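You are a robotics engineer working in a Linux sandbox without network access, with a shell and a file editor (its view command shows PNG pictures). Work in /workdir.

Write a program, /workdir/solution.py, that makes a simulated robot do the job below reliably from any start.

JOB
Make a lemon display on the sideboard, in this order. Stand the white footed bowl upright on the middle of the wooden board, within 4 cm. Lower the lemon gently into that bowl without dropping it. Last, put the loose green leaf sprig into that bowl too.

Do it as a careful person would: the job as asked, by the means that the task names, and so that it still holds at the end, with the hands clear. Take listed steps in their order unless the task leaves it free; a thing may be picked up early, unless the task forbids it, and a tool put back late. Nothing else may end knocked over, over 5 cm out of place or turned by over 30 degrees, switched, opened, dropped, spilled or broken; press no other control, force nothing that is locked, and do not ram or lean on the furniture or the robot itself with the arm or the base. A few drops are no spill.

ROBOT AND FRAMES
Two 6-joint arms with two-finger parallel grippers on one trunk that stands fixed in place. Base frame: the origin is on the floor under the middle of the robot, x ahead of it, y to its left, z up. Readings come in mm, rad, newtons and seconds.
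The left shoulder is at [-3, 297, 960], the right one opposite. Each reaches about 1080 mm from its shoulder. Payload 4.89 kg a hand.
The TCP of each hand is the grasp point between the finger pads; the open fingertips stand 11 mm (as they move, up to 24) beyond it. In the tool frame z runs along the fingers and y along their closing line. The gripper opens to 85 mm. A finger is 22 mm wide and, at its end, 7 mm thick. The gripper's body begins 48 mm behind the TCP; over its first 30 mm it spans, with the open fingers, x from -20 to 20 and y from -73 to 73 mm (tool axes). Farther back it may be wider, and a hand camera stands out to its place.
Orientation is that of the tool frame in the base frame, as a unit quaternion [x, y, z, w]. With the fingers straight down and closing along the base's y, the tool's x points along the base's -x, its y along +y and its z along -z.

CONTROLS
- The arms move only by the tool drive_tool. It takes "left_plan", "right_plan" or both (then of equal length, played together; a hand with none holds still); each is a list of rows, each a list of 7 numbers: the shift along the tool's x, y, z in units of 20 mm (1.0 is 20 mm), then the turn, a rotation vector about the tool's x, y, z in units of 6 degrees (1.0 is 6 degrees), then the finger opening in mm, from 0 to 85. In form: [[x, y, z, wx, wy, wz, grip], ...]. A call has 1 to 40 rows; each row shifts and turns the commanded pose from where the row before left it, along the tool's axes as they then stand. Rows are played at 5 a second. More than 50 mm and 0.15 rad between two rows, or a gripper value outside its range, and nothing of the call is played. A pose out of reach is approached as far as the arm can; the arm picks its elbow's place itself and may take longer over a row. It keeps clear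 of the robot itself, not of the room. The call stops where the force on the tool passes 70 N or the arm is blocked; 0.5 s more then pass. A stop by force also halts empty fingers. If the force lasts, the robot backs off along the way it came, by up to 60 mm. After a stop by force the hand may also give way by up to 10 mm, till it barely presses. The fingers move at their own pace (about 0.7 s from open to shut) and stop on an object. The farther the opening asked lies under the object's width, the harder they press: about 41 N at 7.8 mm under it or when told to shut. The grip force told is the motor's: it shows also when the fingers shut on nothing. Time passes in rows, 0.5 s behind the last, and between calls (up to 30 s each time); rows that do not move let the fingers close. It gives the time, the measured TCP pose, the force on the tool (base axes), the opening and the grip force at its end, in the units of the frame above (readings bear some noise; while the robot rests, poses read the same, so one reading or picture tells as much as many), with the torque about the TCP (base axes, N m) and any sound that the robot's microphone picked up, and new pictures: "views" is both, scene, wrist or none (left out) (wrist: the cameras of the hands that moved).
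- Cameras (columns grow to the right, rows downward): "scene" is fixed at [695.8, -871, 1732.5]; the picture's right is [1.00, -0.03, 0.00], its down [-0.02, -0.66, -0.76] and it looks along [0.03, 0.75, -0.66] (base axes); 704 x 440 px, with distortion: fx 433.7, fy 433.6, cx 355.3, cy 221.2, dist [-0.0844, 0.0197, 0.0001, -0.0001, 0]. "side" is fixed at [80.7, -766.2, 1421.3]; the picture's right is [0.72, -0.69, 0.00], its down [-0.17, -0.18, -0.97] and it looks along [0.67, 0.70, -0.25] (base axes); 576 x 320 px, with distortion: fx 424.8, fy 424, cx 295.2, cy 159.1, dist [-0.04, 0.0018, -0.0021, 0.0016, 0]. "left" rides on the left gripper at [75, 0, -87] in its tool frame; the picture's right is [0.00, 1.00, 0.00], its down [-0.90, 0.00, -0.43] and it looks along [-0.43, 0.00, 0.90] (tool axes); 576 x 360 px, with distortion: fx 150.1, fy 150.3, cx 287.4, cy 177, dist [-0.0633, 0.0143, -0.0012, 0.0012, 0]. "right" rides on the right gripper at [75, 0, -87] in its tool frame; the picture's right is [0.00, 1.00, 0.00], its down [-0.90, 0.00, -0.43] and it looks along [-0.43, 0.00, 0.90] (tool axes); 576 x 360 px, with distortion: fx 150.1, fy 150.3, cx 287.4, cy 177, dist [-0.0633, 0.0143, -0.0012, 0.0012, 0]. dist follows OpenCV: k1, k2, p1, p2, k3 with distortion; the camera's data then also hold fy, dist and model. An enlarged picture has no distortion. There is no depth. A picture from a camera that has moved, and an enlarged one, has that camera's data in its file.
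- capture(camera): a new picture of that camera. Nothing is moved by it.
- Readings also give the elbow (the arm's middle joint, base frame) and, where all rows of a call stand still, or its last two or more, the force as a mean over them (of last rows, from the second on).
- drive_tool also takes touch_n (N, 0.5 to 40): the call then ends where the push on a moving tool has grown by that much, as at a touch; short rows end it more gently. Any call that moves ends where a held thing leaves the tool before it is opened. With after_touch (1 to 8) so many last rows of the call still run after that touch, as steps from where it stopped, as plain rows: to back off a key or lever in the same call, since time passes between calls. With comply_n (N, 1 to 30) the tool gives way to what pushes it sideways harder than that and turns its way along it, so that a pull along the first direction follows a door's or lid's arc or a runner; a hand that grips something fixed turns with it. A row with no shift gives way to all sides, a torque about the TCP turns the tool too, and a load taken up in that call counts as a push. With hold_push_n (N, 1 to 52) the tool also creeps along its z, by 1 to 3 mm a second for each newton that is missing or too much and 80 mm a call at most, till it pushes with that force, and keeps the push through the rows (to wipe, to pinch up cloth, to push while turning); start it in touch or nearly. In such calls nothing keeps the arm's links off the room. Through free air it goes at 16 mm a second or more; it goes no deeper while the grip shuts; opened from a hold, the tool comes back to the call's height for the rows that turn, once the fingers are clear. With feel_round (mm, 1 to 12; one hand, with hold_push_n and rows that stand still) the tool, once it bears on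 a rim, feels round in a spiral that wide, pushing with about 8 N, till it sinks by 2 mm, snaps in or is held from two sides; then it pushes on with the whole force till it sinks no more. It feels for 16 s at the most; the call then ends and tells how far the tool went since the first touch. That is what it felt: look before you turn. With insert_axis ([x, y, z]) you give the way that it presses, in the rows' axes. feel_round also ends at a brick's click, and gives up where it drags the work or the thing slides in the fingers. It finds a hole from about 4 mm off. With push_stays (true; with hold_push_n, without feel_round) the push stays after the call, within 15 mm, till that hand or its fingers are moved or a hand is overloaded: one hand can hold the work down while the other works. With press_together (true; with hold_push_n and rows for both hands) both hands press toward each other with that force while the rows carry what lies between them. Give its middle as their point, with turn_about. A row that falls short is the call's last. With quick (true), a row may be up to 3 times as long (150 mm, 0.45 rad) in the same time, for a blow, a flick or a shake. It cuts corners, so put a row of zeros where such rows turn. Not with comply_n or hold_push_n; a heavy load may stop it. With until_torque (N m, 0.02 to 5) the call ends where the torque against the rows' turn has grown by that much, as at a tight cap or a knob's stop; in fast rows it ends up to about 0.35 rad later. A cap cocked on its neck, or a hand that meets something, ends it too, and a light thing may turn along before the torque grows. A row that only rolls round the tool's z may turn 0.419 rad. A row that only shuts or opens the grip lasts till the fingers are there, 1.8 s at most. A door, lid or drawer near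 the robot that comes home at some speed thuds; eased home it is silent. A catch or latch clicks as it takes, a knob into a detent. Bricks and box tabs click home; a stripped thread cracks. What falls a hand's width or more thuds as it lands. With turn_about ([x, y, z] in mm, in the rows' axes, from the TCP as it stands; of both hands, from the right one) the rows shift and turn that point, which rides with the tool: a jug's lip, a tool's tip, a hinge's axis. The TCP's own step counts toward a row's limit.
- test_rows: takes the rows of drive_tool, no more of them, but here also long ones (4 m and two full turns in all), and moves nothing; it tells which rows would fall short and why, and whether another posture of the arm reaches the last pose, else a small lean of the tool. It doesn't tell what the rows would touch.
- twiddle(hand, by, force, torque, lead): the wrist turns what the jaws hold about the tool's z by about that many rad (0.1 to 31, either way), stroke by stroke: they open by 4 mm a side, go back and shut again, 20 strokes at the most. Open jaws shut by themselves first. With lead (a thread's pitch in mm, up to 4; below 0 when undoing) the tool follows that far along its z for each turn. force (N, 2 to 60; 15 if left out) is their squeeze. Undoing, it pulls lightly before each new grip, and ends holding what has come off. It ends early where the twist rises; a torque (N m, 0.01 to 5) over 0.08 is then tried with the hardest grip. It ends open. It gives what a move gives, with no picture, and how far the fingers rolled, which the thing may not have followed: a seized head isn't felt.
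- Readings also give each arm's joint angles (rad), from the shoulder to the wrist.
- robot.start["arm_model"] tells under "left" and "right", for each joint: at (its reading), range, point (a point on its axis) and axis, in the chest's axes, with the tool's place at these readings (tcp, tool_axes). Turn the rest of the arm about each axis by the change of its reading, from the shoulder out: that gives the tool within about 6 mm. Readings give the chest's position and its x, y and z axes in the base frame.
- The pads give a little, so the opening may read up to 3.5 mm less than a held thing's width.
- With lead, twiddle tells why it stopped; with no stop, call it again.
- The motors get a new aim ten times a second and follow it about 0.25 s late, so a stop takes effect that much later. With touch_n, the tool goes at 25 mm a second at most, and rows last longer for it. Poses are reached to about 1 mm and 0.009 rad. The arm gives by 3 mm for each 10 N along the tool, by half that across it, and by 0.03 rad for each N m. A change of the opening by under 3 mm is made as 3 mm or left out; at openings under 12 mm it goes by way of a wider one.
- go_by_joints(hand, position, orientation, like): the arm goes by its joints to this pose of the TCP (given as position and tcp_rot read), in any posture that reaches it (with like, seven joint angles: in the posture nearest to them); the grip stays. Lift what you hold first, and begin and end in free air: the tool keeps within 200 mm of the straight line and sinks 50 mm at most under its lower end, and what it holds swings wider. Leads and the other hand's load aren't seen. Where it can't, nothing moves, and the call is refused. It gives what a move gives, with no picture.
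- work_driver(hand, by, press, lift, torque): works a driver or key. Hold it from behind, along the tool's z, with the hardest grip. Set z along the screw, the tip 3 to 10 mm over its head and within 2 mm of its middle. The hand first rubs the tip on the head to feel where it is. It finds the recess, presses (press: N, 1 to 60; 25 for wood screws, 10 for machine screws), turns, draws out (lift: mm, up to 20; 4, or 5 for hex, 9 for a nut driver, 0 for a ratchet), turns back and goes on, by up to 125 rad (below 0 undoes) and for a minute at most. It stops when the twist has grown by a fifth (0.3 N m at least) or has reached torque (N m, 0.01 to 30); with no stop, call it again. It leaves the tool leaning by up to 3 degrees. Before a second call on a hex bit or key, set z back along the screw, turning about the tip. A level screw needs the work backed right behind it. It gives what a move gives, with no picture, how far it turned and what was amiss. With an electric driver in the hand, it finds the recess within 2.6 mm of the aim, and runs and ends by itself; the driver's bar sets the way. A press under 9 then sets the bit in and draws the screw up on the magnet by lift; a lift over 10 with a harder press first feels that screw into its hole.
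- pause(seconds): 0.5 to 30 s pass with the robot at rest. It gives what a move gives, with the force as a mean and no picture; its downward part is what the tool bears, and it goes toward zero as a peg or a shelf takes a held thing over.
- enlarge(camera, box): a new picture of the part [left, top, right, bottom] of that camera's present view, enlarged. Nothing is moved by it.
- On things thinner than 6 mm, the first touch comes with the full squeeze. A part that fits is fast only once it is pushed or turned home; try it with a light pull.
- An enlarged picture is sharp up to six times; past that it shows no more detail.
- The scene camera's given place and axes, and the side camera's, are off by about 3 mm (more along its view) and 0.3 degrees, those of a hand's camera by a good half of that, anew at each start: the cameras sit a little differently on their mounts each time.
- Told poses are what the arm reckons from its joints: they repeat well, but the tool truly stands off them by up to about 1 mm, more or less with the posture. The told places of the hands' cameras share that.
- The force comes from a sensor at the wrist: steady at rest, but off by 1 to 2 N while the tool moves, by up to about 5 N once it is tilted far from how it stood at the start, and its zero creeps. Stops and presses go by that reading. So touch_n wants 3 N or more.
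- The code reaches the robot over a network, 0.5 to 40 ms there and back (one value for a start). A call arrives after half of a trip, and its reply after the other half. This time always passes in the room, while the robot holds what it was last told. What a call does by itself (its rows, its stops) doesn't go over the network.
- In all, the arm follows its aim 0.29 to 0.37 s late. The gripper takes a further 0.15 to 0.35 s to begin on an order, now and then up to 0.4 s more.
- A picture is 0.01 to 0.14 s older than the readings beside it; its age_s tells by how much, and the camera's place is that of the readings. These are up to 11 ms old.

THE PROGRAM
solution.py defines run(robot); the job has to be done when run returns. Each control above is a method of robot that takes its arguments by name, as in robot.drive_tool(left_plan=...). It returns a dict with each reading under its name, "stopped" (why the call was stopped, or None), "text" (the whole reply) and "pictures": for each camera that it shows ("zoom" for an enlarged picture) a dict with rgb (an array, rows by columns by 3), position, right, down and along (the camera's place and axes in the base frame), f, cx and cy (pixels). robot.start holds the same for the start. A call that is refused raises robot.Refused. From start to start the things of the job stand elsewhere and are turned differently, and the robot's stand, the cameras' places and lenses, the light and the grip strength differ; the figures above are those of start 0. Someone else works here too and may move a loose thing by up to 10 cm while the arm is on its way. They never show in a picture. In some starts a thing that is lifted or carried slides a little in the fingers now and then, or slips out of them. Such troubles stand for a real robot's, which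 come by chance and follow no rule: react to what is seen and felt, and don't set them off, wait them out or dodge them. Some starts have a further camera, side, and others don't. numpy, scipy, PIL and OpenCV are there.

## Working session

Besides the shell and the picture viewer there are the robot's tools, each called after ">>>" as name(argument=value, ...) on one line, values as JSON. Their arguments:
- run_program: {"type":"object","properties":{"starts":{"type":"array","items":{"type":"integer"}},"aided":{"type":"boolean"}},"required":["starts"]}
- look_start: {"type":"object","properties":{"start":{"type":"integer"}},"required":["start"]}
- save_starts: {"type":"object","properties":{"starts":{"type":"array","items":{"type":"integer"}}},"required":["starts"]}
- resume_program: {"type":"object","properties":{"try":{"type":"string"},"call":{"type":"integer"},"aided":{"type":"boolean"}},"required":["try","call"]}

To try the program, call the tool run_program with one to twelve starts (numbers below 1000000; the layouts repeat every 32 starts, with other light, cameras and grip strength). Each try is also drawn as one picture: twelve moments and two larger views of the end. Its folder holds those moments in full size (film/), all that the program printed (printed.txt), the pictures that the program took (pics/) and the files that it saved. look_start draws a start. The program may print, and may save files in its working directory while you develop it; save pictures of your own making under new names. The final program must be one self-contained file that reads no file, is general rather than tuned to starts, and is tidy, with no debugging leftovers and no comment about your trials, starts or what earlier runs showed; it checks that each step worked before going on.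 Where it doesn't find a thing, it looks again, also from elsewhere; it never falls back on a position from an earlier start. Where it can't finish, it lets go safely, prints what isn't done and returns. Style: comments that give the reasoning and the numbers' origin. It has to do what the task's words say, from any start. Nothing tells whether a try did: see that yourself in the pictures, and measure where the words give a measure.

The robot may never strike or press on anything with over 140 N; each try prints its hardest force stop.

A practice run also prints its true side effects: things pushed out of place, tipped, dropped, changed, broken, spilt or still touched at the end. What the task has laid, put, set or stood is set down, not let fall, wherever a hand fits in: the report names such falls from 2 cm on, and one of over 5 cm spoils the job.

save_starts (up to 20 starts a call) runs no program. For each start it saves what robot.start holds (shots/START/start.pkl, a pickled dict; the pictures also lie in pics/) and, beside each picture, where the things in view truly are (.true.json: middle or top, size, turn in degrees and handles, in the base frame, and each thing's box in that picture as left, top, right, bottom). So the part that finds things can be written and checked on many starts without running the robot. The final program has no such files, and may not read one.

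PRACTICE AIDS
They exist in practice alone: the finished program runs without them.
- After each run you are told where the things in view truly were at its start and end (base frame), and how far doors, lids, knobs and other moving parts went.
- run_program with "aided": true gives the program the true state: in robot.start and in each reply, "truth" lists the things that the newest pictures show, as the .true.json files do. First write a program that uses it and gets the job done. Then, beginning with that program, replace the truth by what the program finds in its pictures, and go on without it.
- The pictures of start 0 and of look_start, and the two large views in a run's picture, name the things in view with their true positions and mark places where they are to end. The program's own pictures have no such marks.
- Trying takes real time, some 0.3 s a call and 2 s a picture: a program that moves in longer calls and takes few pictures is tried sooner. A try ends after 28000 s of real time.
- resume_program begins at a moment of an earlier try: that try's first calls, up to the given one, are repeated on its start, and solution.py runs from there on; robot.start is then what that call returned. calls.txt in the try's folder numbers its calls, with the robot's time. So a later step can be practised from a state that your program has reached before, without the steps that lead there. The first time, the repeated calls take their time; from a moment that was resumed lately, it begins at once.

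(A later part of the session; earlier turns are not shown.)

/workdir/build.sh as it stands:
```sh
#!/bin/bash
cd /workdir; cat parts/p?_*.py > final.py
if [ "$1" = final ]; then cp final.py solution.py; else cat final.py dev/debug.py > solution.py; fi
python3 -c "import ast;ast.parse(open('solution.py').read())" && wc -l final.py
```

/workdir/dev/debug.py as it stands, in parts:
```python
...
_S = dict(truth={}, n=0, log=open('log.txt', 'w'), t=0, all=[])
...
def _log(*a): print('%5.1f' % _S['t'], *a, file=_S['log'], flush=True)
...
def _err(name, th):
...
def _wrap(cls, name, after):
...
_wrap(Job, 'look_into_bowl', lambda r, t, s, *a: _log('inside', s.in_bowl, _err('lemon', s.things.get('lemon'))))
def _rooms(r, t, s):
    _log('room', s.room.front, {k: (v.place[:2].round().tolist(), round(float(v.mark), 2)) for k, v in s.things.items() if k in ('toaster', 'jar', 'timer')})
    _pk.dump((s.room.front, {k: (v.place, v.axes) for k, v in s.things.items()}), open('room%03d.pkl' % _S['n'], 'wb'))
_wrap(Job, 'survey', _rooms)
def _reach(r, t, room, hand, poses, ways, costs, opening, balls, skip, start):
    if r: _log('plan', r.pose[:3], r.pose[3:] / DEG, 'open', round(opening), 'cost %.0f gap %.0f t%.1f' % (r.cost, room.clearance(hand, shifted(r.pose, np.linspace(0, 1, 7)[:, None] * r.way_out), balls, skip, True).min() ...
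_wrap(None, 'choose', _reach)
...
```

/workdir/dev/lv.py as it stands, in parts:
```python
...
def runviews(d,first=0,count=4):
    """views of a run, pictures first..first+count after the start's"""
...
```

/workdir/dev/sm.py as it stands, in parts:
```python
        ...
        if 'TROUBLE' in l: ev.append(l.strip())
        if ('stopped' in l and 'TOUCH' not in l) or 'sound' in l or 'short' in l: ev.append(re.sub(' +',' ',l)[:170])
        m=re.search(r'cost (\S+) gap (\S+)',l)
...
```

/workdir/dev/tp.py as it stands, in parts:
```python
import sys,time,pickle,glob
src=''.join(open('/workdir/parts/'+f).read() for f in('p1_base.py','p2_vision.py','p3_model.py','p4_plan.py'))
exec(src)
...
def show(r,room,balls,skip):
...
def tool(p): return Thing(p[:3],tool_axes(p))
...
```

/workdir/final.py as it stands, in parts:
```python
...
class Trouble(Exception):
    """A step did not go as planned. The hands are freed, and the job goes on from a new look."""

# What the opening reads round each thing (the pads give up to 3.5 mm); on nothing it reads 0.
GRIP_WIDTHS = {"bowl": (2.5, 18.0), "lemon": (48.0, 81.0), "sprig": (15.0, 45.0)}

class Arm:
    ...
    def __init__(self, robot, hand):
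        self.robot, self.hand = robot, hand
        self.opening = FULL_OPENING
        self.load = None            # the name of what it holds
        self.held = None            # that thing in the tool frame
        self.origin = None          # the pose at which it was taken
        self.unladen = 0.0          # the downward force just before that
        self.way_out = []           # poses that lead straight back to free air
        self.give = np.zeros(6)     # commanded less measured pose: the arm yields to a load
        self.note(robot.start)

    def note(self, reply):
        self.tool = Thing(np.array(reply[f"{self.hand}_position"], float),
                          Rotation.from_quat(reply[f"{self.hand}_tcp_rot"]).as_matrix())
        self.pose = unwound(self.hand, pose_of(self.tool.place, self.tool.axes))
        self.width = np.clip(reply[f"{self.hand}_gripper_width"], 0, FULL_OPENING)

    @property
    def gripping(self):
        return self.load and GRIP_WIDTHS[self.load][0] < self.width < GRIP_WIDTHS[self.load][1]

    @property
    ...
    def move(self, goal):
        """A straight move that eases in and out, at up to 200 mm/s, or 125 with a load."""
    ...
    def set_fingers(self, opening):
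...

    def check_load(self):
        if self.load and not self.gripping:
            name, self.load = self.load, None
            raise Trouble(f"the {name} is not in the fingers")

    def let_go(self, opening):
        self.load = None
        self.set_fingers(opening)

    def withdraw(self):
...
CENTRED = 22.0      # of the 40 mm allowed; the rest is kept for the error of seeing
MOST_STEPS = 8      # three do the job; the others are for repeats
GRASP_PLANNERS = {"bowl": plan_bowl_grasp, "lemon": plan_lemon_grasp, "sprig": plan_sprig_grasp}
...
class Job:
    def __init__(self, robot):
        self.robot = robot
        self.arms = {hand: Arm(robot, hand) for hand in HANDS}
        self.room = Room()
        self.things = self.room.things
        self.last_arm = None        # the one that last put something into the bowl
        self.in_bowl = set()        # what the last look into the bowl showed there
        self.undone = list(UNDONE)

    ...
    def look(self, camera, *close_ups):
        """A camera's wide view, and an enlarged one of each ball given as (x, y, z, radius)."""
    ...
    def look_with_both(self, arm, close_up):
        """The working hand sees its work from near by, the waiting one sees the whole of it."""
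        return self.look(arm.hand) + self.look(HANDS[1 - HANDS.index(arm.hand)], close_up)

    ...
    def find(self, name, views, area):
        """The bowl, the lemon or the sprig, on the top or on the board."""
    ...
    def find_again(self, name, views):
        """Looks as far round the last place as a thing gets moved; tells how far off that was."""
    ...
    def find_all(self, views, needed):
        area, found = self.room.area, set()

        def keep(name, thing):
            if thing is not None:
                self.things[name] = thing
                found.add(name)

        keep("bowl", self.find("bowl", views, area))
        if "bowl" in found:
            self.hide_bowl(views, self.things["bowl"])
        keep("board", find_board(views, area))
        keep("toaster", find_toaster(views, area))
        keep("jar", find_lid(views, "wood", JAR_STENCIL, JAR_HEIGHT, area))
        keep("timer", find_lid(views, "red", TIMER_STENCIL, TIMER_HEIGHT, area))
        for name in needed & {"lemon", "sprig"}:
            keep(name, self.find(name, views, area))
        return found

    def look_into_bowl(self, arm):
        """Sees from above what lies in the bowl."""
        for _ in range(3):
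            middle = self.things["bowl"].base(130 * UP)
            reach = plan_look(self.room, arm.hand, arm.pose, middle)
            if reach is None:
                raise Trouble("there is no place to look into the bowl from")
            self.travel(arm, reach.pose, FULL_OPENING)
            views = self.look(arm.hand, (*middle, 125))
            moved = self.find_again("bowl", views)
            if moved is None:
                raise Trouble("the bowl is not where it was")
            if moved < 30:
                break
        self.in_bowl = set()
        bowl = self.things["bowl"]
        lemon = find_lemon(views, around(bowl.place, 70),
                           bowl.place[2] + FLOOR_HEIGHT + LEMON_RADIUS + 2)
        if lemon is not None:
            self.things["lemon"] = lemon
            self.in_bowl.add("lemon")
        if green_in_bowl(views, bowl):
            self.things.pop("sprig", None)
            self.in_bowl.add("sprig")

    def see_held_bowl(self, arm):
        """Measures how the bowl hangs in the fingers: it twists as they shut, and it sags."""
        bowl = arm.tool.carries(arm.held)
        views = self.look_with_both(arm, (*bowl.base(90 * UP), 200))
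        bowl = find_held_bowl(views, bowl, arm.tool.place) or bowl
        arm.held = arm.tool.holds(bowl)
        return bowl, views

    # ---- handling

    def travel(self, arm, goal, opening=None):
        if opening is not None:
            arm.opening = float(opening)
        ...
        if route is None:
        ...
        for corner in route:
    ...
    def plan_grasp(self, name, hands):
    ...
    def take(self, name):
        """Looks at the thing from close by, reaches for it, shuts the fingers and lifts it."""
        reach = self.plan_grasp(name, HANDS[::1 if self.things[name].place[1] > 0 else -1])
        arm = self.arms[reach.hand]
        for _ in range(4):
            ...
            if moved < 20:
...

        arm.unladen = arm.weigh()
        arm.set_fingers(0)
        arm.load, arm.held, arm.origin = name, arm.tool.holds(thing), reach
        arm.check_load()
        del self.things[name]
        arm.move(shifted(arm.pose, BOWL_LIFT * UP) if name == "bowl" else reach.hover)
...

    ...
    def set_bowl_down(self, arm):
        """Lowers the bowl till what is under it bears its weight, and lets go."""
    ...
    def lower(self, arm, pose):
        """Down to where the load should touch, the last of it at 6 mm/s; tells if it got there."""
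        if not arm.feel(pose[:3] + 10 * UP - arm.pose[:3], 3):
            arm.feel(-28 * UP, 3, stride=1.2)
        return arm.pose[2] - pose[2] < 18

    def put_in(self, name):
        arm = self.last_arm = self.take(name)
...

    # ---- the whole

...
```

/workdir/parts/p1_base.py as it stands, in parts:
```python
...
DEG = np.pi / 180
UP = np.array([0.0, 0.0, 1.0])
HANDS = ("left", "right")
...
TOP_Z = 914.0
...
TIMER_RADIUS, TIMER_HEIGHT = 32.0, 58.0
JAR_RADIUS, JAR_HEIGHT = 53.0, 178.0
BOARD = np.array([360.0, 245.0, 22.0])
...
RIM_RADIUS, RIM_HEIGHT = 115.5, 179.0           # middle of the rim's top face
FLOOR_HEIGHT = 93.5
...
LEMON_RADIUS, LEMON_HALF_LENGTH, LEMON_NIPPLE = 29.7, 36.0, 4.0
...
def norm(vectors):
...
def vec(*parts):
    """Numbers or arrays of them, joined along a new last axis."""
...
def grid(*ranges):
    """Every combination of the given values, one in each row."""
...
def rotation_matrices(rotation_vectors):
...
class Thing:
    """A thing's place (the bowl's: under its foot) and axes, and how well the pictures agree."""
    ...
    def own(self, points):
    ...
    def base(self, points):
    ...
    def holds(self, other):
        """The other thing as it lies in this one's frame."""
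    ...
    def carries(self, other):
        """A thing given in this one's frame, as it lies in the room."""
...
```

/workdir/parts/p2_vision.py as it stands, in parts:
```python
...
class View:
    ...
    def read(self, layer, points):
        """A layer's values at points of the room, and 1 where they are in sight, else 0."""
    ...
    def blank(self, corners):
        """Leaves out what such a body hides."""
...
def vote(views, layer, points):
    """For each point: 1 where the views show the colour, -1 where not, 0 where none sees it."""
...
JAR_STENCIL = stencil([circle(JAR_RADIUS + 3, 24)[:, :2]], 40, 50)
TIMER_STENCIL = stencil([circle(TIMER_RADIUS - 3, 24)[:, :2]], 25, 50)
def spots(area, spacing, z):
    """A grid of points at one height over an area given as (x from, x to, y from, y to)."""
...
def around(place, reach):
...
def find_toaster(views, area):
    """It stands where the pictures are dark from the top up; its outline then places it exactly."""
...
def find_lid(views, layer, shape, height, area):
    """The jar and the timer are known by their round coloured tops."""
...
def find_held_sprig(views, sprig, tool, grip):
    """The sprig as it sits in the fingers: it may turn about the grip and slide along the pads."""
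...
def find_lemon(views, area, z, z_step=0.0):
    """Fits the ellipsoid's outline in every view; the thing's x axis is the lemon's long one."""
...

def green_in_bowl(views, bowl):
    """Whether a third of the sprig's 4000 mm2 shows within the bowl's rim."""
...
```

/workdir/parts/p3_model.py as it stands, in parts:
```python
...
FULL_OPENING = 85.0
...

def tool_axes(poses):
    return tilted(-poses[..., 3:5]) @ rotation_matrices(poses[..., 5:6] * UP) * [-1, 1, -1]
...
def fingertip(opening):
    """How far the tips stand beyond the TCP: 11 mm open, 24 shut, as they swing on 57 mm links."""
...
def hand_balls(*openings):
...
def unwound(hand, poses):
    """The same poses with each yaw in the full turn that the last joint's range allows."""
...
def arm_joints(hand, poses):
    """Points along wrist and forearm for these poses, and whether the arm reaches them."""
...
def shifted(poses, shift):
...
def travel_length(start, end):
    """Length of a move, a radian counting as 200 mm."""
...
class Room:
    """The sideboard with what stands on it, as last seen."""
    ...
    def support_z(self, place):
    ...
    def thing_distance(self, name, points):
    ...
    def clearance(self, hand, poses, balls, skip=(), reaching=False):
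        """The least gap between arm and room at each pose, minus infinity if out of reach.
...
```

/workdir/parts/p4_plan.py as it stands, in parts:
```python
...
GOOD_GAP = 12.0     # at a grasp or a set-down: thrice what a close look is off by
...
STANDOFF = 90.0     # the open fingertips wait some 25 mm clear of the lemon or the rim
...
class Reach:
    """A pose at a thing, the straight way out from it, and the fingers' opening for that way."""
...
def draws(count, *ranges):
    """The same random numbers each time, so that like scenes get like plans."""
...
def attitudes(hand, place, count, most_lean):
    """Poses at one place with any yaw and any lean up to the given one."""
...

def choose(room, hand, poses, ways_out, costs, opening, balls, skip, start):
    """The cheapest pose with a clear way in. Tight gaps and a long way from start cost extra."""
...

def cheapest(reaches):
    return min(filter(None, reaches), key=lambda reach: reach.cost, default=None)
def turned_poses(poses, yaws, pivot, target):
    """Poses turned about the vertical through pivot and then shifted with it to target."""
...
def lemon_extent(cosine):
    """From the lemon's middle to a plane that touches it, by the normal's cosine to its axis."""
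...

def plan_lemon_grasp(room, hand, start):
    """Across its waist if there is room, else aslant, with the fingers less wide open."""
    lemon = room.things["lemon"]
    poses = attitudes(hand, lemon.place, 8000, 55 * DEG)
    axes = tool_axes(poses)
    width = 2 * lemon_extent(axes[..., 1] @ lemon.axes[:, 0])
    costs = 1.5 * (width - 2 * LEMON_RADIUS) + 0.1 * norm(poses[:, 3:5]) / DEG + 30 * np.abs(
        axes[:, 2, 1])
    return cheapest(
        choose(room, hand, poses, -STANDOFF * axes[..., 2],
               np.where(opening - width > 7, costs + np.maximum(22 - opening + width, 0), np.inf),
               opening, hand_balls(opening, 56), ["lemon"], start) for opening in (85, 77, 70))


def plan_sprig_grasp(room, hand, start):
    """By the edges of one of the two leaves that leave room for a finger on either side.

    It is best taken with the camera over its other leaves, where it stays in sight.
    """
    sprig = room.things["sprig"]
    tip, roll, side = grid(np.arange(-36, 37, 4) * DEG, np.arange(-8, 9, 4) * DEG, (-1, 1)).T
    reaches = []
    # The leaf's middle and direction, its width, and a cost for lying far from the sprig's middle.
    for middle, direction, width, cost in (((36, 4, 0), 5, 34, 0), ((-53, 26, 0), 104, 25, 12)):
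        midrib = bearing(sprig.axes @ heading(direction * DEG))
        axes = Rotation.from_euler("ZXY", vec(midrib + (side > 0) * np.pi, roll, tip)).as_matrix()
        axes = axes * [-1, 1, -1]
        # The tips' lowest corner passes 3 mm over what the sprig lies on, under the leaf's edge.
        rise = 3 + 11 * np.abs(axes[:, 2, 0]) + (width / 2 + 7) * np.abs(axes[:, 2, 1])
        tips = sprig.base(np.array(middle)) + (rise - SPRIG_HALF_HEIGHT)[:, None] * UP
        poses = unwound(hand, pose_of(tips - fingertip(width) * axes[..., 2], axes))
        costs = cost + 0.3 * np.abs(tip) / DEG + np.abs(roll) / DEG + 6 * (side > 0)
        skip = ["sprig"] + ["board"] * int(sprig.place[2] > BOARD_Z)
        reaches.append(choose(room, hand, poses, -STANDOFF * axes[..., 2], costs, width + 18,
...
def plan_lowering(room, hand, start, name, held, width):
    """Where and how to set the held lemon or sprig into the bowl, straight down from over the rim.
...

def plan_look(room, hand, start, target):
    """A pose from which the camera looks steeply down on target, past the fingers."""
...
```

View /workdir/v.png

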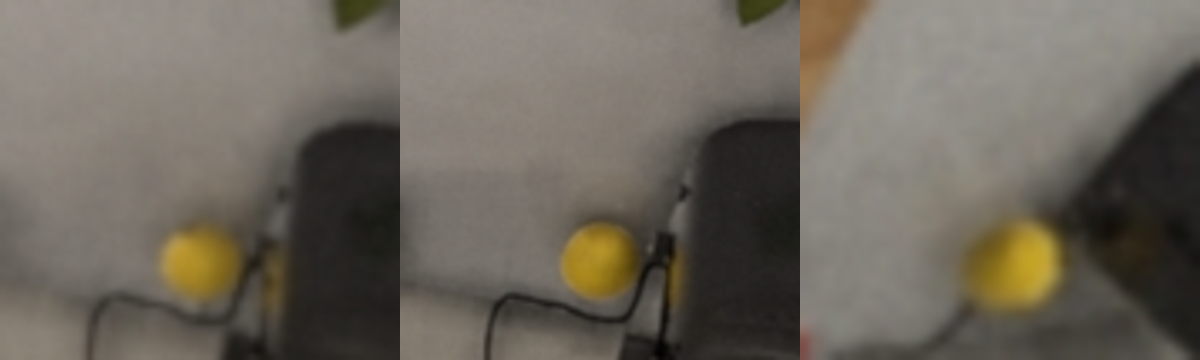

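```bash
cd /workdir && python3 - <<'E'
import re
def sub(f,a,b,cnt=1):
    s=open('parts/'+f).read(); assert s.count(a)>=1,(f,a); open('parts/'+f,'w').write(s.replace(a,b,cnt))
def between(f,a,b,new):
    s=open('parts/'+f).read(); i=s.index(a); j=s.index(b,i) if b else len(s); open('parts/'+f,'w').write(s[:i]+new+s[j:])
open('dev/ed.py','w').write('''def sub(f,a,b,cnt=1):
    f='/workdir/parts/'+f; s=open(f).read(); assert s.count(a)>=1,(f,a); open(f,'w').write(s.replace(a,b,cnt))
def between(f,a,b,new):
    f='/workdir/parts/'+f; s=open(f).read(); i=s.index(a); j=s.index(b,i) if b else len(s); open(f,'w').write(s[:i]+new+s[j:])
P1,P2,P3,P4,P5='p1_base.py','p2_vision.py','p3_model.py','p4_plan.py','p5_job.py'
''')
between('p2_vision.py','def green_in_bowl',None,'''def shows_in_bowl(views, bowl, colour):
    """Whether 500 mm2 of the colour show within the rim: an eighth of the sprig or the lemon."""
    points = spots(around(bowl.place, RIM_RADIUS), 3, bowl.place[2] + RIM_HEIGHT)
    points = points[norm((points - bowl.place)[:, :2]) < RIM_RADIUS]
    return 3 ** 2 * np.sum(vote(views, colour, points) > 0) > 500
''')
between('p4_plan.py','def choose(','def cheapest','''def choose(room, hand, poses, ways_out, costs, opening, balls, skip, start, least_gap=0.0):
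    """The cheapest pose with a clear way in. Tight gaps and a long way from start cost extra."""
    ways_out = np.broadcast_to(ways_out, poses[:, :3].shape)
    costs = costs + 0.01 * travel_length(start, shifted(poses, ways_out))
    order = np.argsort(costs)
    order = order[np.isfinite(costs[order]) & arm_joints(hand, poses[order])[1]][:6000]
    # First the poses alone are tried, then the whole way in for the best of them.
    for shares, keep in ((np.array([0.0]), 250), (np.linspace(0, 1, 7), 1)):
        paths = shifted(poses[order, None], shares[:, None] * ways_out[order, None])
        gaps = room.clearance(hand, paths, balls, skip, reaching=True).min(axis=1)
        order, gaps = order[gaps > least_gap], gaps[gaps > least_gap]
        if not len(order):
            return None
        totals = costs[order] + 0.3 * np.maximum(GOOD_GAP - gaps, 0) ** 2
        order = order[np.argsort(totals)[:keep]]
    return Reach(hand, poses[order[0]], ways_out[order[0]], opening, totals.min())


''')
between('p4_plan.py','def plan_lemon_grasp(','def plan_sprig_grasp','''def plan_lemon_grasp(room, hand, start):
    """Across its waist and mid-pad if there is room, else aslant, off centre or less wide open.

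    The best of a wide draw, even one that overlaps the room a little, is improved by ever
    narrower draws round it, which finds the few ways into a tight corner.
    """
    lemon = room.things["lemon"]
    jitter = vec(*draws(500, *[(-4, 4)] * 3, *[(-8 * DEG, 8 * DEG)] * 3))
    jitter[0] = 0

    def plan(opening):
        poses = attitudes(hand, lemon.place, 4000, 60 * DEG)
        for spread, least_gap in ((1, -15), (1, -10), (0.5, -5), (0, 0)):
            axes = tool_axes(poses)
            x, y, z = np.einsum("nij,ni->jn", axes, lemon.place - poses[:, :3])
            width = 2 * lemon_extent(axes[..., 1] @ lemon.axes[:, 0])
            spare = opening - width - 2 * np.abs(y)
            costs = (1.5 * (width - 2 * LEMON_RADIUS) + np.maximum(22 - spare, 0)
                     + 0.3 * (x ** 2 + y ** 2 + z ** 2)
                     + 0.1 * norm(poses[:, 3:5]) / DEG + 30 * np.abs(axes[:, 2, 1]))
            # The pads are 22 mm wide and, on the lemon, reach 18 mm beyond the TCP.
            costs[(spare < 6) | (np.abs(x) > 5) | (z > 9)] = np.inf
            reach = choose(room, hand, poses, -STANDOFF * axes[..., 2], costs, opening,
                           hand_balls(opening, 56), ["lemon"], start, least_gap)
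            if reach is None:
                break
            poses = reach.pose + spread * jitter
        return reach

    return cheapest(plan(opening) for opening in (85, 77, 70))


''')
sub('p4_plan.py','def plan_look(','''def plan_laying(room, hand, start, taken, place):
    """A free spot on the top for a load that was taken from place, to lie as it lay there.

    Near the middle of the front edge both hands reach it. 75 mm from everything else lets the
    sprig lie clear, and 120 mm leaves room for any grasp.
    """
    x, y, yaw = grid(room.front + np.arange(90, 300, 20), np.arange(-500, 501, 20),
                     np.arange(0, 360, 30) * DEG).T
    targets = vec(x, y, place[2] - room.support_z(place) + TOP_Z)
    free = np.min([room.thing_distance(name, vec(x, y, TOP_Z + height)) for name in room.things
                   for height in (10, 120)], axis=0)
    costs = np.where(free > 75, 0.1 * norm(vec(x - room.front, y)) + 0.2 * np.maximum(120 - free, 0),
                     np.inf)
    poses = unwound(hand, turned_poses(taken.pose, yaw, place, targets))
    return choose(room, hand, poses, STANDOFF * UP, costs, taken.opening, hand_balls(taken.opening),
                  [], start)


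def plan_look(''')
E
cat > /tmp/l.py <<'E'
import sys; sys.path.insert(0,'/workdir/dev')
from tp import *
import lv
def load(f):
    fr,T=pickle.load(open(f,'rb')); room=Room(); room.front=fr; room.things.update({k:Thing(*v) for k,v in T.items()}); return room
start=np.array([600,380,1370,30*DEG,-18*DEG,0])
for s in (2,28,25,14,19,24,7,11,16):
    d=f'../runs/013_start{s}'; room=load(sorted(glob.glob(d+'/room*.pkl'))[0])
    room.things['toaster']=find_toaster(lv.runviews(d),room.area); L=room.things['lemon']
    for ax in [L.axes]+[rotation_matrices(a*DEG*UP) for a in ((0,45,90,135) if s==2 else ())]:
        L.axes=ax; t=time.time(); r=plan_lemon_grasp(room,'left',start)
        print(s,'t%.1f'%(time.time()-t),r and (r.opening,round(2*lemon_extent(tool_axes(r.pose)[:,1]@L.axes[:,0]))),r and tool(r.pose).own(L.place),r and show(r,room,hand_balls(r.opening,56),['lemon']))
E
cd dev; python3 /tmp/l.py
```

```text
import 0.17
2 t1.1 (85, 61) [-2.  1.  7.] c45 g8 l38,34 y71
2 t0.8 (85, 68) [-2.  1.  7.] c63 g8 l38,34 y71
2 t1.0 (85, 60) [-2.  1.  7.] c44 g8 l38,34 y71
2 t0.7 (85, 62) [-2.  1.  7.] c49 g8 l38,34 y71
2 t0.4 (85, 69) [1. 1. 5.] c63 g7 l36,28 y74
28 t1.1 (85, 60) [ 1. -0.  2.] c22 g10 l22,45 y-97
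25 t1.6 (85, 63) [-2. -0.  1.] c17 g10 l18,18 y46
14 t2.1 (85, 60) [-0. -0.  0.] c8 g13 l26,14 y29
19 t2.0 (85, 61) [-1.  0. -0.] c9 g13 l25,0 y1
24 t2.0 (85, 60) [-0.  1.  0.] c6 g12 l11,4 y20
7 t1.8 (85, 62) [ 0. -0. -1.] c11 g12 l9,12 y54
11 t1.0 (85, 64) [-1.  0.  1.] c21 g11 l38,-13 y-24
16 t2.1 (85, 61) [ 1. -0. -1.] c8 g12 l-0,-1 y64
```

```bash
cd /workdir/dev && python3 - <<'E'
from ed import *
sub(P5,'''# What the opening reads round each thing (the pads give up to 3.5 mm); on nothing it reads 0.
GRIP_WIDTHS = {"bowl": (2.5, 18.0), "lemon": (48.0, 81.0), "sprig": (15.0, 45.0)}''','''# What the opening may read round each thing; the pads give up to 3.5 mm, and so does the lemon.
GRIP_WIDTHS = {"bowl": (2.5, 18.0), "lemon": (44.0, 82.0), "sprig": (12.0, 48.0)}''')
sub(P5,'''        self.origin = None          # the pose at which it was taken
''','''        self.origin = None          # the reach that took it
''')
sub(P5,'''0, FULL_OPENING)

    @property
    def gripping(self):
        return self.load and GRIP_WIDTHS[self.load][0] < self.width < GRIP_WIDTHS[self.load][1]
''','''0, FULL_OPENING)
        self.squeeze = reply[f"{self.hand}_finger_force"]
''')
between(P5,'    def check_load(self):','    def let_go','''    def shut_gently(self):
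        """A full squeeze would crush the lemon: the fingers close by their least step of 3 mm
        till they press, which leaves them at about half their strength."""
        while self.squeeze < 10 and self.opening > GRIP_WIDTHS["lemon"][0]:
            self.set_fingers(self.opening - 3)

    def check_load(self):
        if self.load == "lemon":
            self.shut_gently()      # the grip slackens when it turns onto a narrower side
        if self.load and not GRIP_WIDTHS[self.load][0] < self.width < GRIP_WIDTHS[self.load][1]:
            name, self.load = self.load, None
            raise Trouble(f"the {name} is not in the fingers")

''')
sub(P5,'''        self.last_arm = None ''','''        self.passes = []            # (thing, hand) each time one was laid ready for that hand
        self.last_arm = None ''')
sub(P5,'''        keep("toaster", find_toaster(views, area))
        keep("jar", find_lid(views, "wood", JAR_STENCIL, JAR_HEIGHT, area))
        keep("timer", find_lid(views, "red", TIMER_STENCIL, TIMER_HEIGHT, area))
        for name in needed & {"lemon", "sprig"}:
            keep(name, self.find(name, views, area))
''','''        for name in needed & {"lemon", "sprig"}:
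            keep(name, self.find(name, views, area))
        keep("toaster", find_toaster(views, area))
        keep("timer", find_lid(views, "red", TIMER_STENCIL, TIMER_HEIGHT, area))
        if "board" in found:
            for view in views:      # the jar's lid is wood too
                view.blank(self.things["board"].base(grid(*zip(-BOARD / 2 - 8, BOARD / 2 + 8))))
            keep("jar", find_lid(views, "wood", JAR_STENCIL, JAR_HEIGHT, area))
''')
between(P5,'''        self.in_bowl = set()
        bowl = self.things["bowl"]''','    def see_held_bowl','''        bowl = self.things["bowl"]
        self.in_bowl = {name for name, colour in (("lemon", "yellow"), ("sprig", "green"))
                        if shows_in_bowl(views, bowl, colour)}
        if "lemon" in self.in_bowl:
            # Where the sprig hides its outline, the middle of the floor is near enough.
            resting = Thing(bowl.base((FLOOR_HEIGHT + LEMON_RADIUS + 2) * UP), np.eye(3))
            self.things["lemon"] = find_lemon(views, around(bowl.place, 70),
                                              resting.place[2]) or resting

''')
sub(P5,'''    # ---- handling
''','''    def see_held_sprig(self, arm):
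        """Measures how the sprig sits in the fingers: a leaf's edges let it turn like a hinge."""
        sprig = arm.tool.carries(arm.held)
        views = self.look_with_both(arm, (*sprig.place, 110))
        grip = vec(0, 0, fingertip(arm.width) - 8)
        arm.held = find_held_sprig(views, sprig, arm.tool, grip) or arm.held

    # ---- handling
''')
sub(P5,'''        reach = self.plan_grasp(name, HANDS[::1 if self.things[name].place[1] > 0 else -1])
''','''        nearer = dict(self.passes).get(name, HANDS[int(self.things[name].place[1] < 0)])
        reach = self.plan_grasp(name, [nearer, other(nearer)])
''')
sub(P5,'''        arm.set_fingers(0)
        arm.load, arm.held, arm.origin = name, arm.tool.holds(thing), reach
        arm.check_load()
''','''        if name != "lemon":
            arm.set_fingers(0)
        arm.load, arm.held, arm.origin = name, arm.tool.holds(thing), reach
        arm.source = thing.place
        arm.check_load()
''')
sub(P5,'''        self.unladen = 0.0 ''','''        self.source = None          # where it lay then
        self.unladen = 0.0 ''')
sub(P5,'self.look(HANDS[1 - HANDS.index(arm.hand)], close_up)','self.look(other(arm.hand), close_up)')
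sub(P3,'''def tool_axes(poses):''','''def other(hand):
    return "right" if hand == "left" else "left"


def tool_axes(poses):''')
between(P5,'    def put_in(self, name):','    # ---- the whole','''    def lay_down(self, arm):
        """Lays the lemon or the sprig on a free spot of the top."""
        arm.withdraw()
        reach = plan_laying(self.room, arm.hand, arm.pose, arm.origin, arm.source)
        if reach is None:
            raise Trouble(f"there is no free spot for the {arm.load}")
        self.travel(arm, reach.hover)
        arm.way_out = [arm.pose]
        self.lower(arm, reach.pose)
        self.things[arm.load] = arm.tool.carries(arm.held)
        arm.let_go(reach.opening)
        arm.withdraw()

    def plan_put(self, arm):
        """The way into the bowl, or None if the other hand would do it far better."""
        own, others = (plan_lowering(self.room, hand, self.arms[hand].pose, arm.load, arm.held,
                                     arm.width) for hand in (arm.hand, other(arm.hand)))
        passed_before = sum(name == arm.load for name, _ in self.passes) >= 2
        if others and not passed_before and (own is None or own.cost > others.cost + PASSING_COST):
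            return None
        if own is None:
            raise Trouble(f"there is no way to lower the {arm.load} into the bowl")
        return own

    def put_in(self, name):
        """Carries the lemon or the sprig over the bowl, and lets go once it is down in it."""
        arm = self.take(name)
        for attempt in range(3):
            if name == "sprig":
                self.see_held_sprig(arm)
            reach = self.plan_put(arm)
            if reach is None:
                self.passes.append((name, other(arm.hand)))
                return self.lay_down(arm)
            before = self.things["bowl"].place
            self.travel(arm, reach.hover)
            moved = self.find_again("bowl", self.look_with_both(arm, (*before + 150 * UP, 200)))
            if moved is None or moved > CENTRED:
                raise Trouble("the bowl is not where it was")
            pose = shifted(reach.pose, self.things["bowl"].place - before)
            arm.move(shifted(pose, reach.way_out))
            arm.way_out = [arm.pose]
            if self.lower(arm, pose) < 15 + 10 * attempt:
                return self.release_in_bowl(arm, reach.opening)
            arm.withdraw()
        raise Trouble(f"the {name} met something before it was down in the bowl")

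    def release_in_bowl(self, arm, opening):
        arm.let_go(opening)
        self.last_arm = arm
        # First out along the fingers where there is room, so that they lift nothing with them.
        back = shifted(arm.pose, -25 * arm.tool.axes[:, 2])
        if self.room.clearance(arm.hand, back, arm.balls) > 4:
            arm.way_out = [back, vec(*back[:2], arm.way_out[0][2], *back[3:])]
        arm.withdraw()

    def free_hands(self):
        """Sets down what a hand still holds, and brings the hands out into free air."""
        for arm in self.arms.values():
            if arm.load == "bowl":
                self.set_bowl_down(arm)
            elif arm.load:
                self.lay_down(arm)
            elif arm.origin and arm.opening < GRIP_WIDTHS["lemon"][0] + 1:
                arm.let_go(arm.origin.opening)
            arm.withdraw()

''')
sub(P5,'''tells if it got there."""''','''tells how far short."""''')
sub(P5,'''        return arm.pose[2] - pose[2] < 18
''','''        return arm.pose[2] - pose[2]
''')
sub(P5,'''MOST_STEPS = 8 ''','''PASSING_COST = 22.0  # a change of hands has to bring the load that much lower into the bowl
MOST_STEPS = 9 ''')
s=open('debug.py').read()
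s=s.replace("def _rooms(","""def _hs(r, t, v, sprig, tool, grip):
    tr = _S['truth'].get('sprig')
    _log('hsprig', _err('sprig', r and tool.carries(r)), '| guess', _err('sprig', sprig), 'swing', r and Rotation.from_matrix(r.axes @ tool.holds(sprig).axes.T).as_rotvec() / DEG, 'tilt', r and round(tool.carries(r).tilt / DEG), tr and tr.get('tilt'), 't%.1f' % t)
_wrap(None, 'find_held_sprig', _hs)
_wrap(Job, 'lower', lambda r, t, *a: _log('lowered short %.1f' % r))
def _pl(r, t, room, hand, start, name, held, width):
    _log('lowering', name, hand, r and ('cost %.0f' % r.cost, r.pose[:3], r.pose[3:] / DEG), 't%.1f' % t)
_wrap(None, 'plan_lowering', _pl)
def _rooms(""",1)
s=s.replace("def _reach(r, t, room, hand, poses, ways, costs, opening, balls, skip, start):\n    if r:","def _reach(r, t, room, hand, poses, ways, costs, opening, balls, skip, start, least=0):\n    if r and least == 0:")
open('debug.py','w').write(s)
s=open('sm.py').read()
s=s.replace("or 'short' in l:","or ('short' in l and 'lowered' not in l):")
open('sm.py','w').write(s)
E
cd .. && ./build.sh
```

```text
1437 final.py
```

>>> run_program(starts=[2,11,16,19,29,1], aided=true)

```text
start 2: the program ran to its end; ended at 206 s after 122 calls; force stops 0; side effects: none; picture: runs/014_start2/film.png
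truly, at the start (base frame, mm): footed bowl middle [773.0, -351.0, 1005.0], turned -91.0 degrees; chopping board top [885.0, -26.0, 936.0], turned 90.0 degrees; lemon middle [1075.0, 413.0, 943.0], turned -69.0 degrees; leaf sprig middle [802.0, 492.0, 921.0], turned 42.0 degrees
truly, at the end (base frame, mm): footed bowl middle [888.0, -31.0, 1027.0], turned -85.0 degrees; chopping board top [885.0, -26.0, 936.0], turned 90.0 degrees; lemon middle [909.0, -70.0, 1061.0], turned -67.0 degrees; leaf sprig middle [869.0, -31.0, 1075.0], turned 140.0 degrees
truly, parts that move: right sideboard drawer slides from 0 (shut) to 330 (open) mm: 0 at the start, 0 to 0 on the way, 0 at the end; dial turns from 0 (shut) to 355 (open) degrees: 0 at the start, 0 to 0 on the way, 0 at the end; toaster browning dial turns from 0 (shut) to 250 (open) degrees: 100 at the start, 100 to 100 on the way, 100 at the end; toaster cancel button slides from 0 (shut) to 2 (open) mm: -0 at the start, -0 to -0 on the way, -0 at the end; toaster lever slides from 0 (shut) to 76 (open) mm: -0 at the start, -0 to -0 on the way, -0 at the end; left sideboard drawer slides from 0 (shut) to 330 (open) mm: 0 at the start, 0 to 0 on the way, 0 at the end
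Done: the bowl stands 6 mm from the board's middle, with the lemon and the sprig in it.
time 206.0 calls 122

start 11: the program ran to its end; ended at 276 s after 159 calls; force stops 0; side effects: leaf sprig was let fall 2 cm into its place; picture: runs/014_start11/film.png
truly, at the start (base frame, mm): footed bowl middle [841.0, -465.0, 1005.0], turned -92.0 degrees; chopping board top [818.0, -172.0, 936.0], turned -172.0 degrees; lemon middle [1047.0, 132.0, 943.0], turned -10.0 degrees; leaf sprig middle [736.0, 268.0, 921.0], turned 8.0 degrees
truly, at the end (base frame, mm): footed bowl middle [824.0, -163.0, 1027.0], turned -93.0 degrees; lemon middle [839.0, -213.0, 1060.0], turned -81.0 degrees; leaf sprig middle [818.0, -154.0, 1040.0], turned 79.0 degrees
truly, parts that move: right sideboard drawer slides from 0 (shut) to 330 (open) mm: 0 at the start, 0 to 0 on the way, 0 at the end; dial turns from 0 (shut) to 355 (open) degrees: 0 at the start, 0 to 0 on the way, 0 at the end; toaster browning dial turns from 0 (shut) to 250 (open) degrees: 100 at the start, 100 to 100 on the way, 100 at the end; toaster cancel button slides from 0 (shut) to 2 (open) mm: -0 at the start, -0 to -0 on the way, -0 at the end; toaster lever slides from 0 (shut) to 76 (open) mm: -0 at the start, -0 to -0 on the way, -0 at the end; left sideboard drawer slides from 0 (shut) to 330 (open) mm: 0 at the start, 0 to 0 on the way, 0 at the end
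Done: the bowl stands 8 mm from the board's middle, with the lemon and the sprig in it.
time 275.2 calls 159

start 16: the program ran to its end; ended at 227 s after 120 calls; force stops 0; side effects: none; picture: runs/014_start16/film.png
truly, at the start (base frame, mm): footed bowl middle [741.0, -229.0, 1005.0], turned 176.0 degrees; chopping board top [743.0, 157.0, 936.0], turned 178.0 degrees; lemon middle [752.0, 318.0, 942.0], turned 124.0 degrees; leaf sprig middle [690.0, 636.0, 921.0], turned 176.0 degrees
truly, at the end (base frame, mm): footed bowl middle [748.0, 150.0, 1027.0], turned -179.0 degrees; lemon middle [726.0, 113.0, 1060.0], turned 131.0 degrees; leaf sprig middle [769.0, 170.0, 1041.0], turned 125.0 degrees
truly, parts that move: right sideboard drawer slides from 0 (shut) to 330 (open) mm: 0 at the start, 0 to 0 on the way, 0 at the end; dial turns from 0 (shut) to 355 (open) degrees: 0 at the start, 0 to 0 on the way, 0 at the end; toaster browning dial turns from 0 (shut) to 250 (open) degrees: 100 at the start, 100 to 100 on the way, 100 at the end; toaster lever slides from 0 (shut) to 76 (open) mm: -0 at the start, -0 to -0 on the way, -0 at the end; left sideboard drawer slides from 0 (shut) to 330 (open) mm: 0 at the start, 0 to 0 on the way, 0 at the end
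Done: the bowl stands 5 mm from the board's middle, with the lemon and the sprig in it.
time 226.6 calls 120

start 19: the program ran to its end; ended at 209 s after 109 calls; force stops 0; side effects: none; picture: runs/014_start19/film.png
truly, at the start (base frame, mm): footed bowl middle [769.0, -368.0, 1005.0], turned 103.0 degrees; chopping board top [707.0, -13.0, 936.0], turned 88.0 degrees; lemon middle [838.0, 585.0, 943.0], turned -23.0 degrees; leaf sprig middle [668.0, 426.0, 921.0], turned 37.0 degrees
truly, at the end (base frame, mm): footed bowl middle [707.0, -14.0, 1027.0], turned 99.0 degrees; chopping board top [707.0, -13.0, 936.0], turned 88.0 degrees; lemon middle [735.0, -51.0, 1059.0], turned -79.0 degrees; leaf sprig middle [696.0, 11.0, 1038.0], turned -158.0 degrees
truly, parts that move: right sideboard drawer slides from 0 (shut) to 330 (open) mm: 0 at the start, 0 to 0 on the way, 0 at the end; toaster lever slides from 0 (shut) to 76 (open) mm: -0 at the start, -0 to -0 on the way, -0 at the end; toaster cancel button slides from 0 (shut) to 2 (open) mm: -0 at the start, -0 to -0 on the way, -0 at the end; toaster browning dial turns from 0 (shut) to 250 (open) degrees: 100 at the start, 100 to 100 on the way, 100 at the end; left sideboard drawer slides from 0 (shut) to 330 (open) mm: 0 at the start, 0 to 0 on the way, 0 at the end; dial turns from 0 (shut) to 355 (open) degrees: 0 at the start, 0 to 0 on the way, 0 at the end
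Done: the bowl stands 5 mm from the board's middle, with the lemon and the sprig in it.
time 208.8 calls 109

start 29: the program ran to its end; ended at 223 s after 130 calls; force stops 0; side effects: none; picture: runs/014_start29/film.png
truly, at the start (base frame, mm): footed bowl middle [945.0, -277.0, 1005.0], turned 115.0 degrees; chopping board top [764.0, 185.0, 936.0], turned -143.0 degrees; lemon middle [750.0, 523.0, 943.0], turned 178.0 degrees; leaf sprig middle [669.0, 526.0, 921.0], turned 69.0 degrees
truly, at the end (base frame, mm): footed bowl middle [765.0, 192.0, 1027.0], turned 124.0 degrees; chopping board top [764.0, 185.0, 936.0], turned -143.0 degrees; lemon middle [811.0, 178.0, 1060.0], turned 160.0 degrees; leaf sprig middle [751.0, 200.0, 1042.0], turned 115.0 degrees
truly, parts that move: right sideboard drawer slides from 0 (shut) to 330 (open) mm: 0 at the start, 0 to 0 on the way, 0 at the end; dial turns from 0 (shut) to 355 (open) degrees: 0 at the start, 0 to 0 on the way, 0 at the end; toaster cancel button slides from 0 (shut) to 2 (open) mm: -0 at the start, -0 to -0 on the way, -0 at the end; toaster lever slides from 0 (shut) to 76 (open) mm: -0 at the start, -0 to -0 on the way, -0 at the end; toaster browning dial turns from 0 (shut) to 250 (open) degrees: 100 at the start, 100 to 100 on the way, 100 at the end; left sideboard drawer slides from 0 (shut) to 330 (open) mm: 0 at the start, 0 to 0 on the way, 0 at the end
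Done: the bowl stands 7 mm from the board's middle, with the lemon and the sprig in it.
time 222.6 calls 130

start 1: the program ran to its end; ended at 233 s after 115 calls; force stops 0; side effects: none; picture: runs/014_start1/film.png
truly, at the start (base frame, mm): footed bowl middle [1022.0, -456.0, 1005.0], turned -1.0 degrees; chopping board top [866.0, -125.0, 936.0], turned 91.0 degrees; lemon middle [881.0, 130.0, 942.0], turned 163.0 degrees; leaf sprig middle [721.0, 274.0, 921.0], turned -16.0 degrees
truly, at the end (base frame, mm): footed bowl middle [863.0, -129.0, 1027.0], turned -1.0 degrees; chopping board top [866.0, -125.0, 936.0], turned 91.0 degrees; lemon middle [910.0, -155.0, 1059.0], turned -59.0 degrees; leaf sprig middle [740.0, 178.0, 921.0], turned -15.0 degrees; toaster cancel button middle [970.0, 355.0, 952.0], slid to -0.0 (shut 0.0, open 2.0); toaster browning dial middle [1030.0, 352.0, 952.0], turned to 100.0 degrees (shut 0.0, open 250.0); wooden board middle [866.0, -125.0, 925.0], turned 91.0 degrees; left sideboard drawer middle [847.0, 350.0, 733.0], slid to 0.0 (shut 0.0, open 330.0); dial middle [1100.0, 100.0, 962.0], turned to 0.0 degrees (shut 0.0, open 355.0); toaster lever middle [1000.0, 461.0, 1040.0], slid to -0.0 (shut 0.0, open 76.0); kitchen timer middle [1100.0, 100.0, 931.0], turned 0.0 degrees; toaster middle [1000.0, 492.0, 1009.0], turned 0.0 degrees; toaster cord middle [1162.0, 292.0, 944.0]
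truly, parts that move: right sideboard drawer slides from 0 (shut) to 330 (open) mm: 0 at the start, 0 to 0 on the way, 0 at the end; dial turns from 0 (shut) to 355 (open) degrees: 0 at the start, 0 to 0 on the way, 0 at the end; toaster cancel button slides from 0 (shut) to 2 (open) mm: -0 at the start, -0 to -0 on the way, -0 at the end; toaster browning dial turns from 0 (shut) to 250 (open) degrees: 100 at the start, 100 to 100 on the way, 100 at the end; toaster lever slides from 0 (shut) to 76 (open) mm: -0 at the start, -0 to -0 on the way, -0 at the end; left sideboard drawer slides from 0 (shut) to 330 (open) mm: 0 at the start, 0 to 0 on the way, 0 at the end
Looking again, as the hand met something on its way to the sprig.
Looking again, as the left arm was held up.
Looking again, as the left arm was held up.
Looking again, as the left arm was held up.
Looking again, as the left arm was held up.
Looking again, as the left arm was held up.
Not done: the leaf sprig is not in the bowl.
time 232.9 calls 115
```

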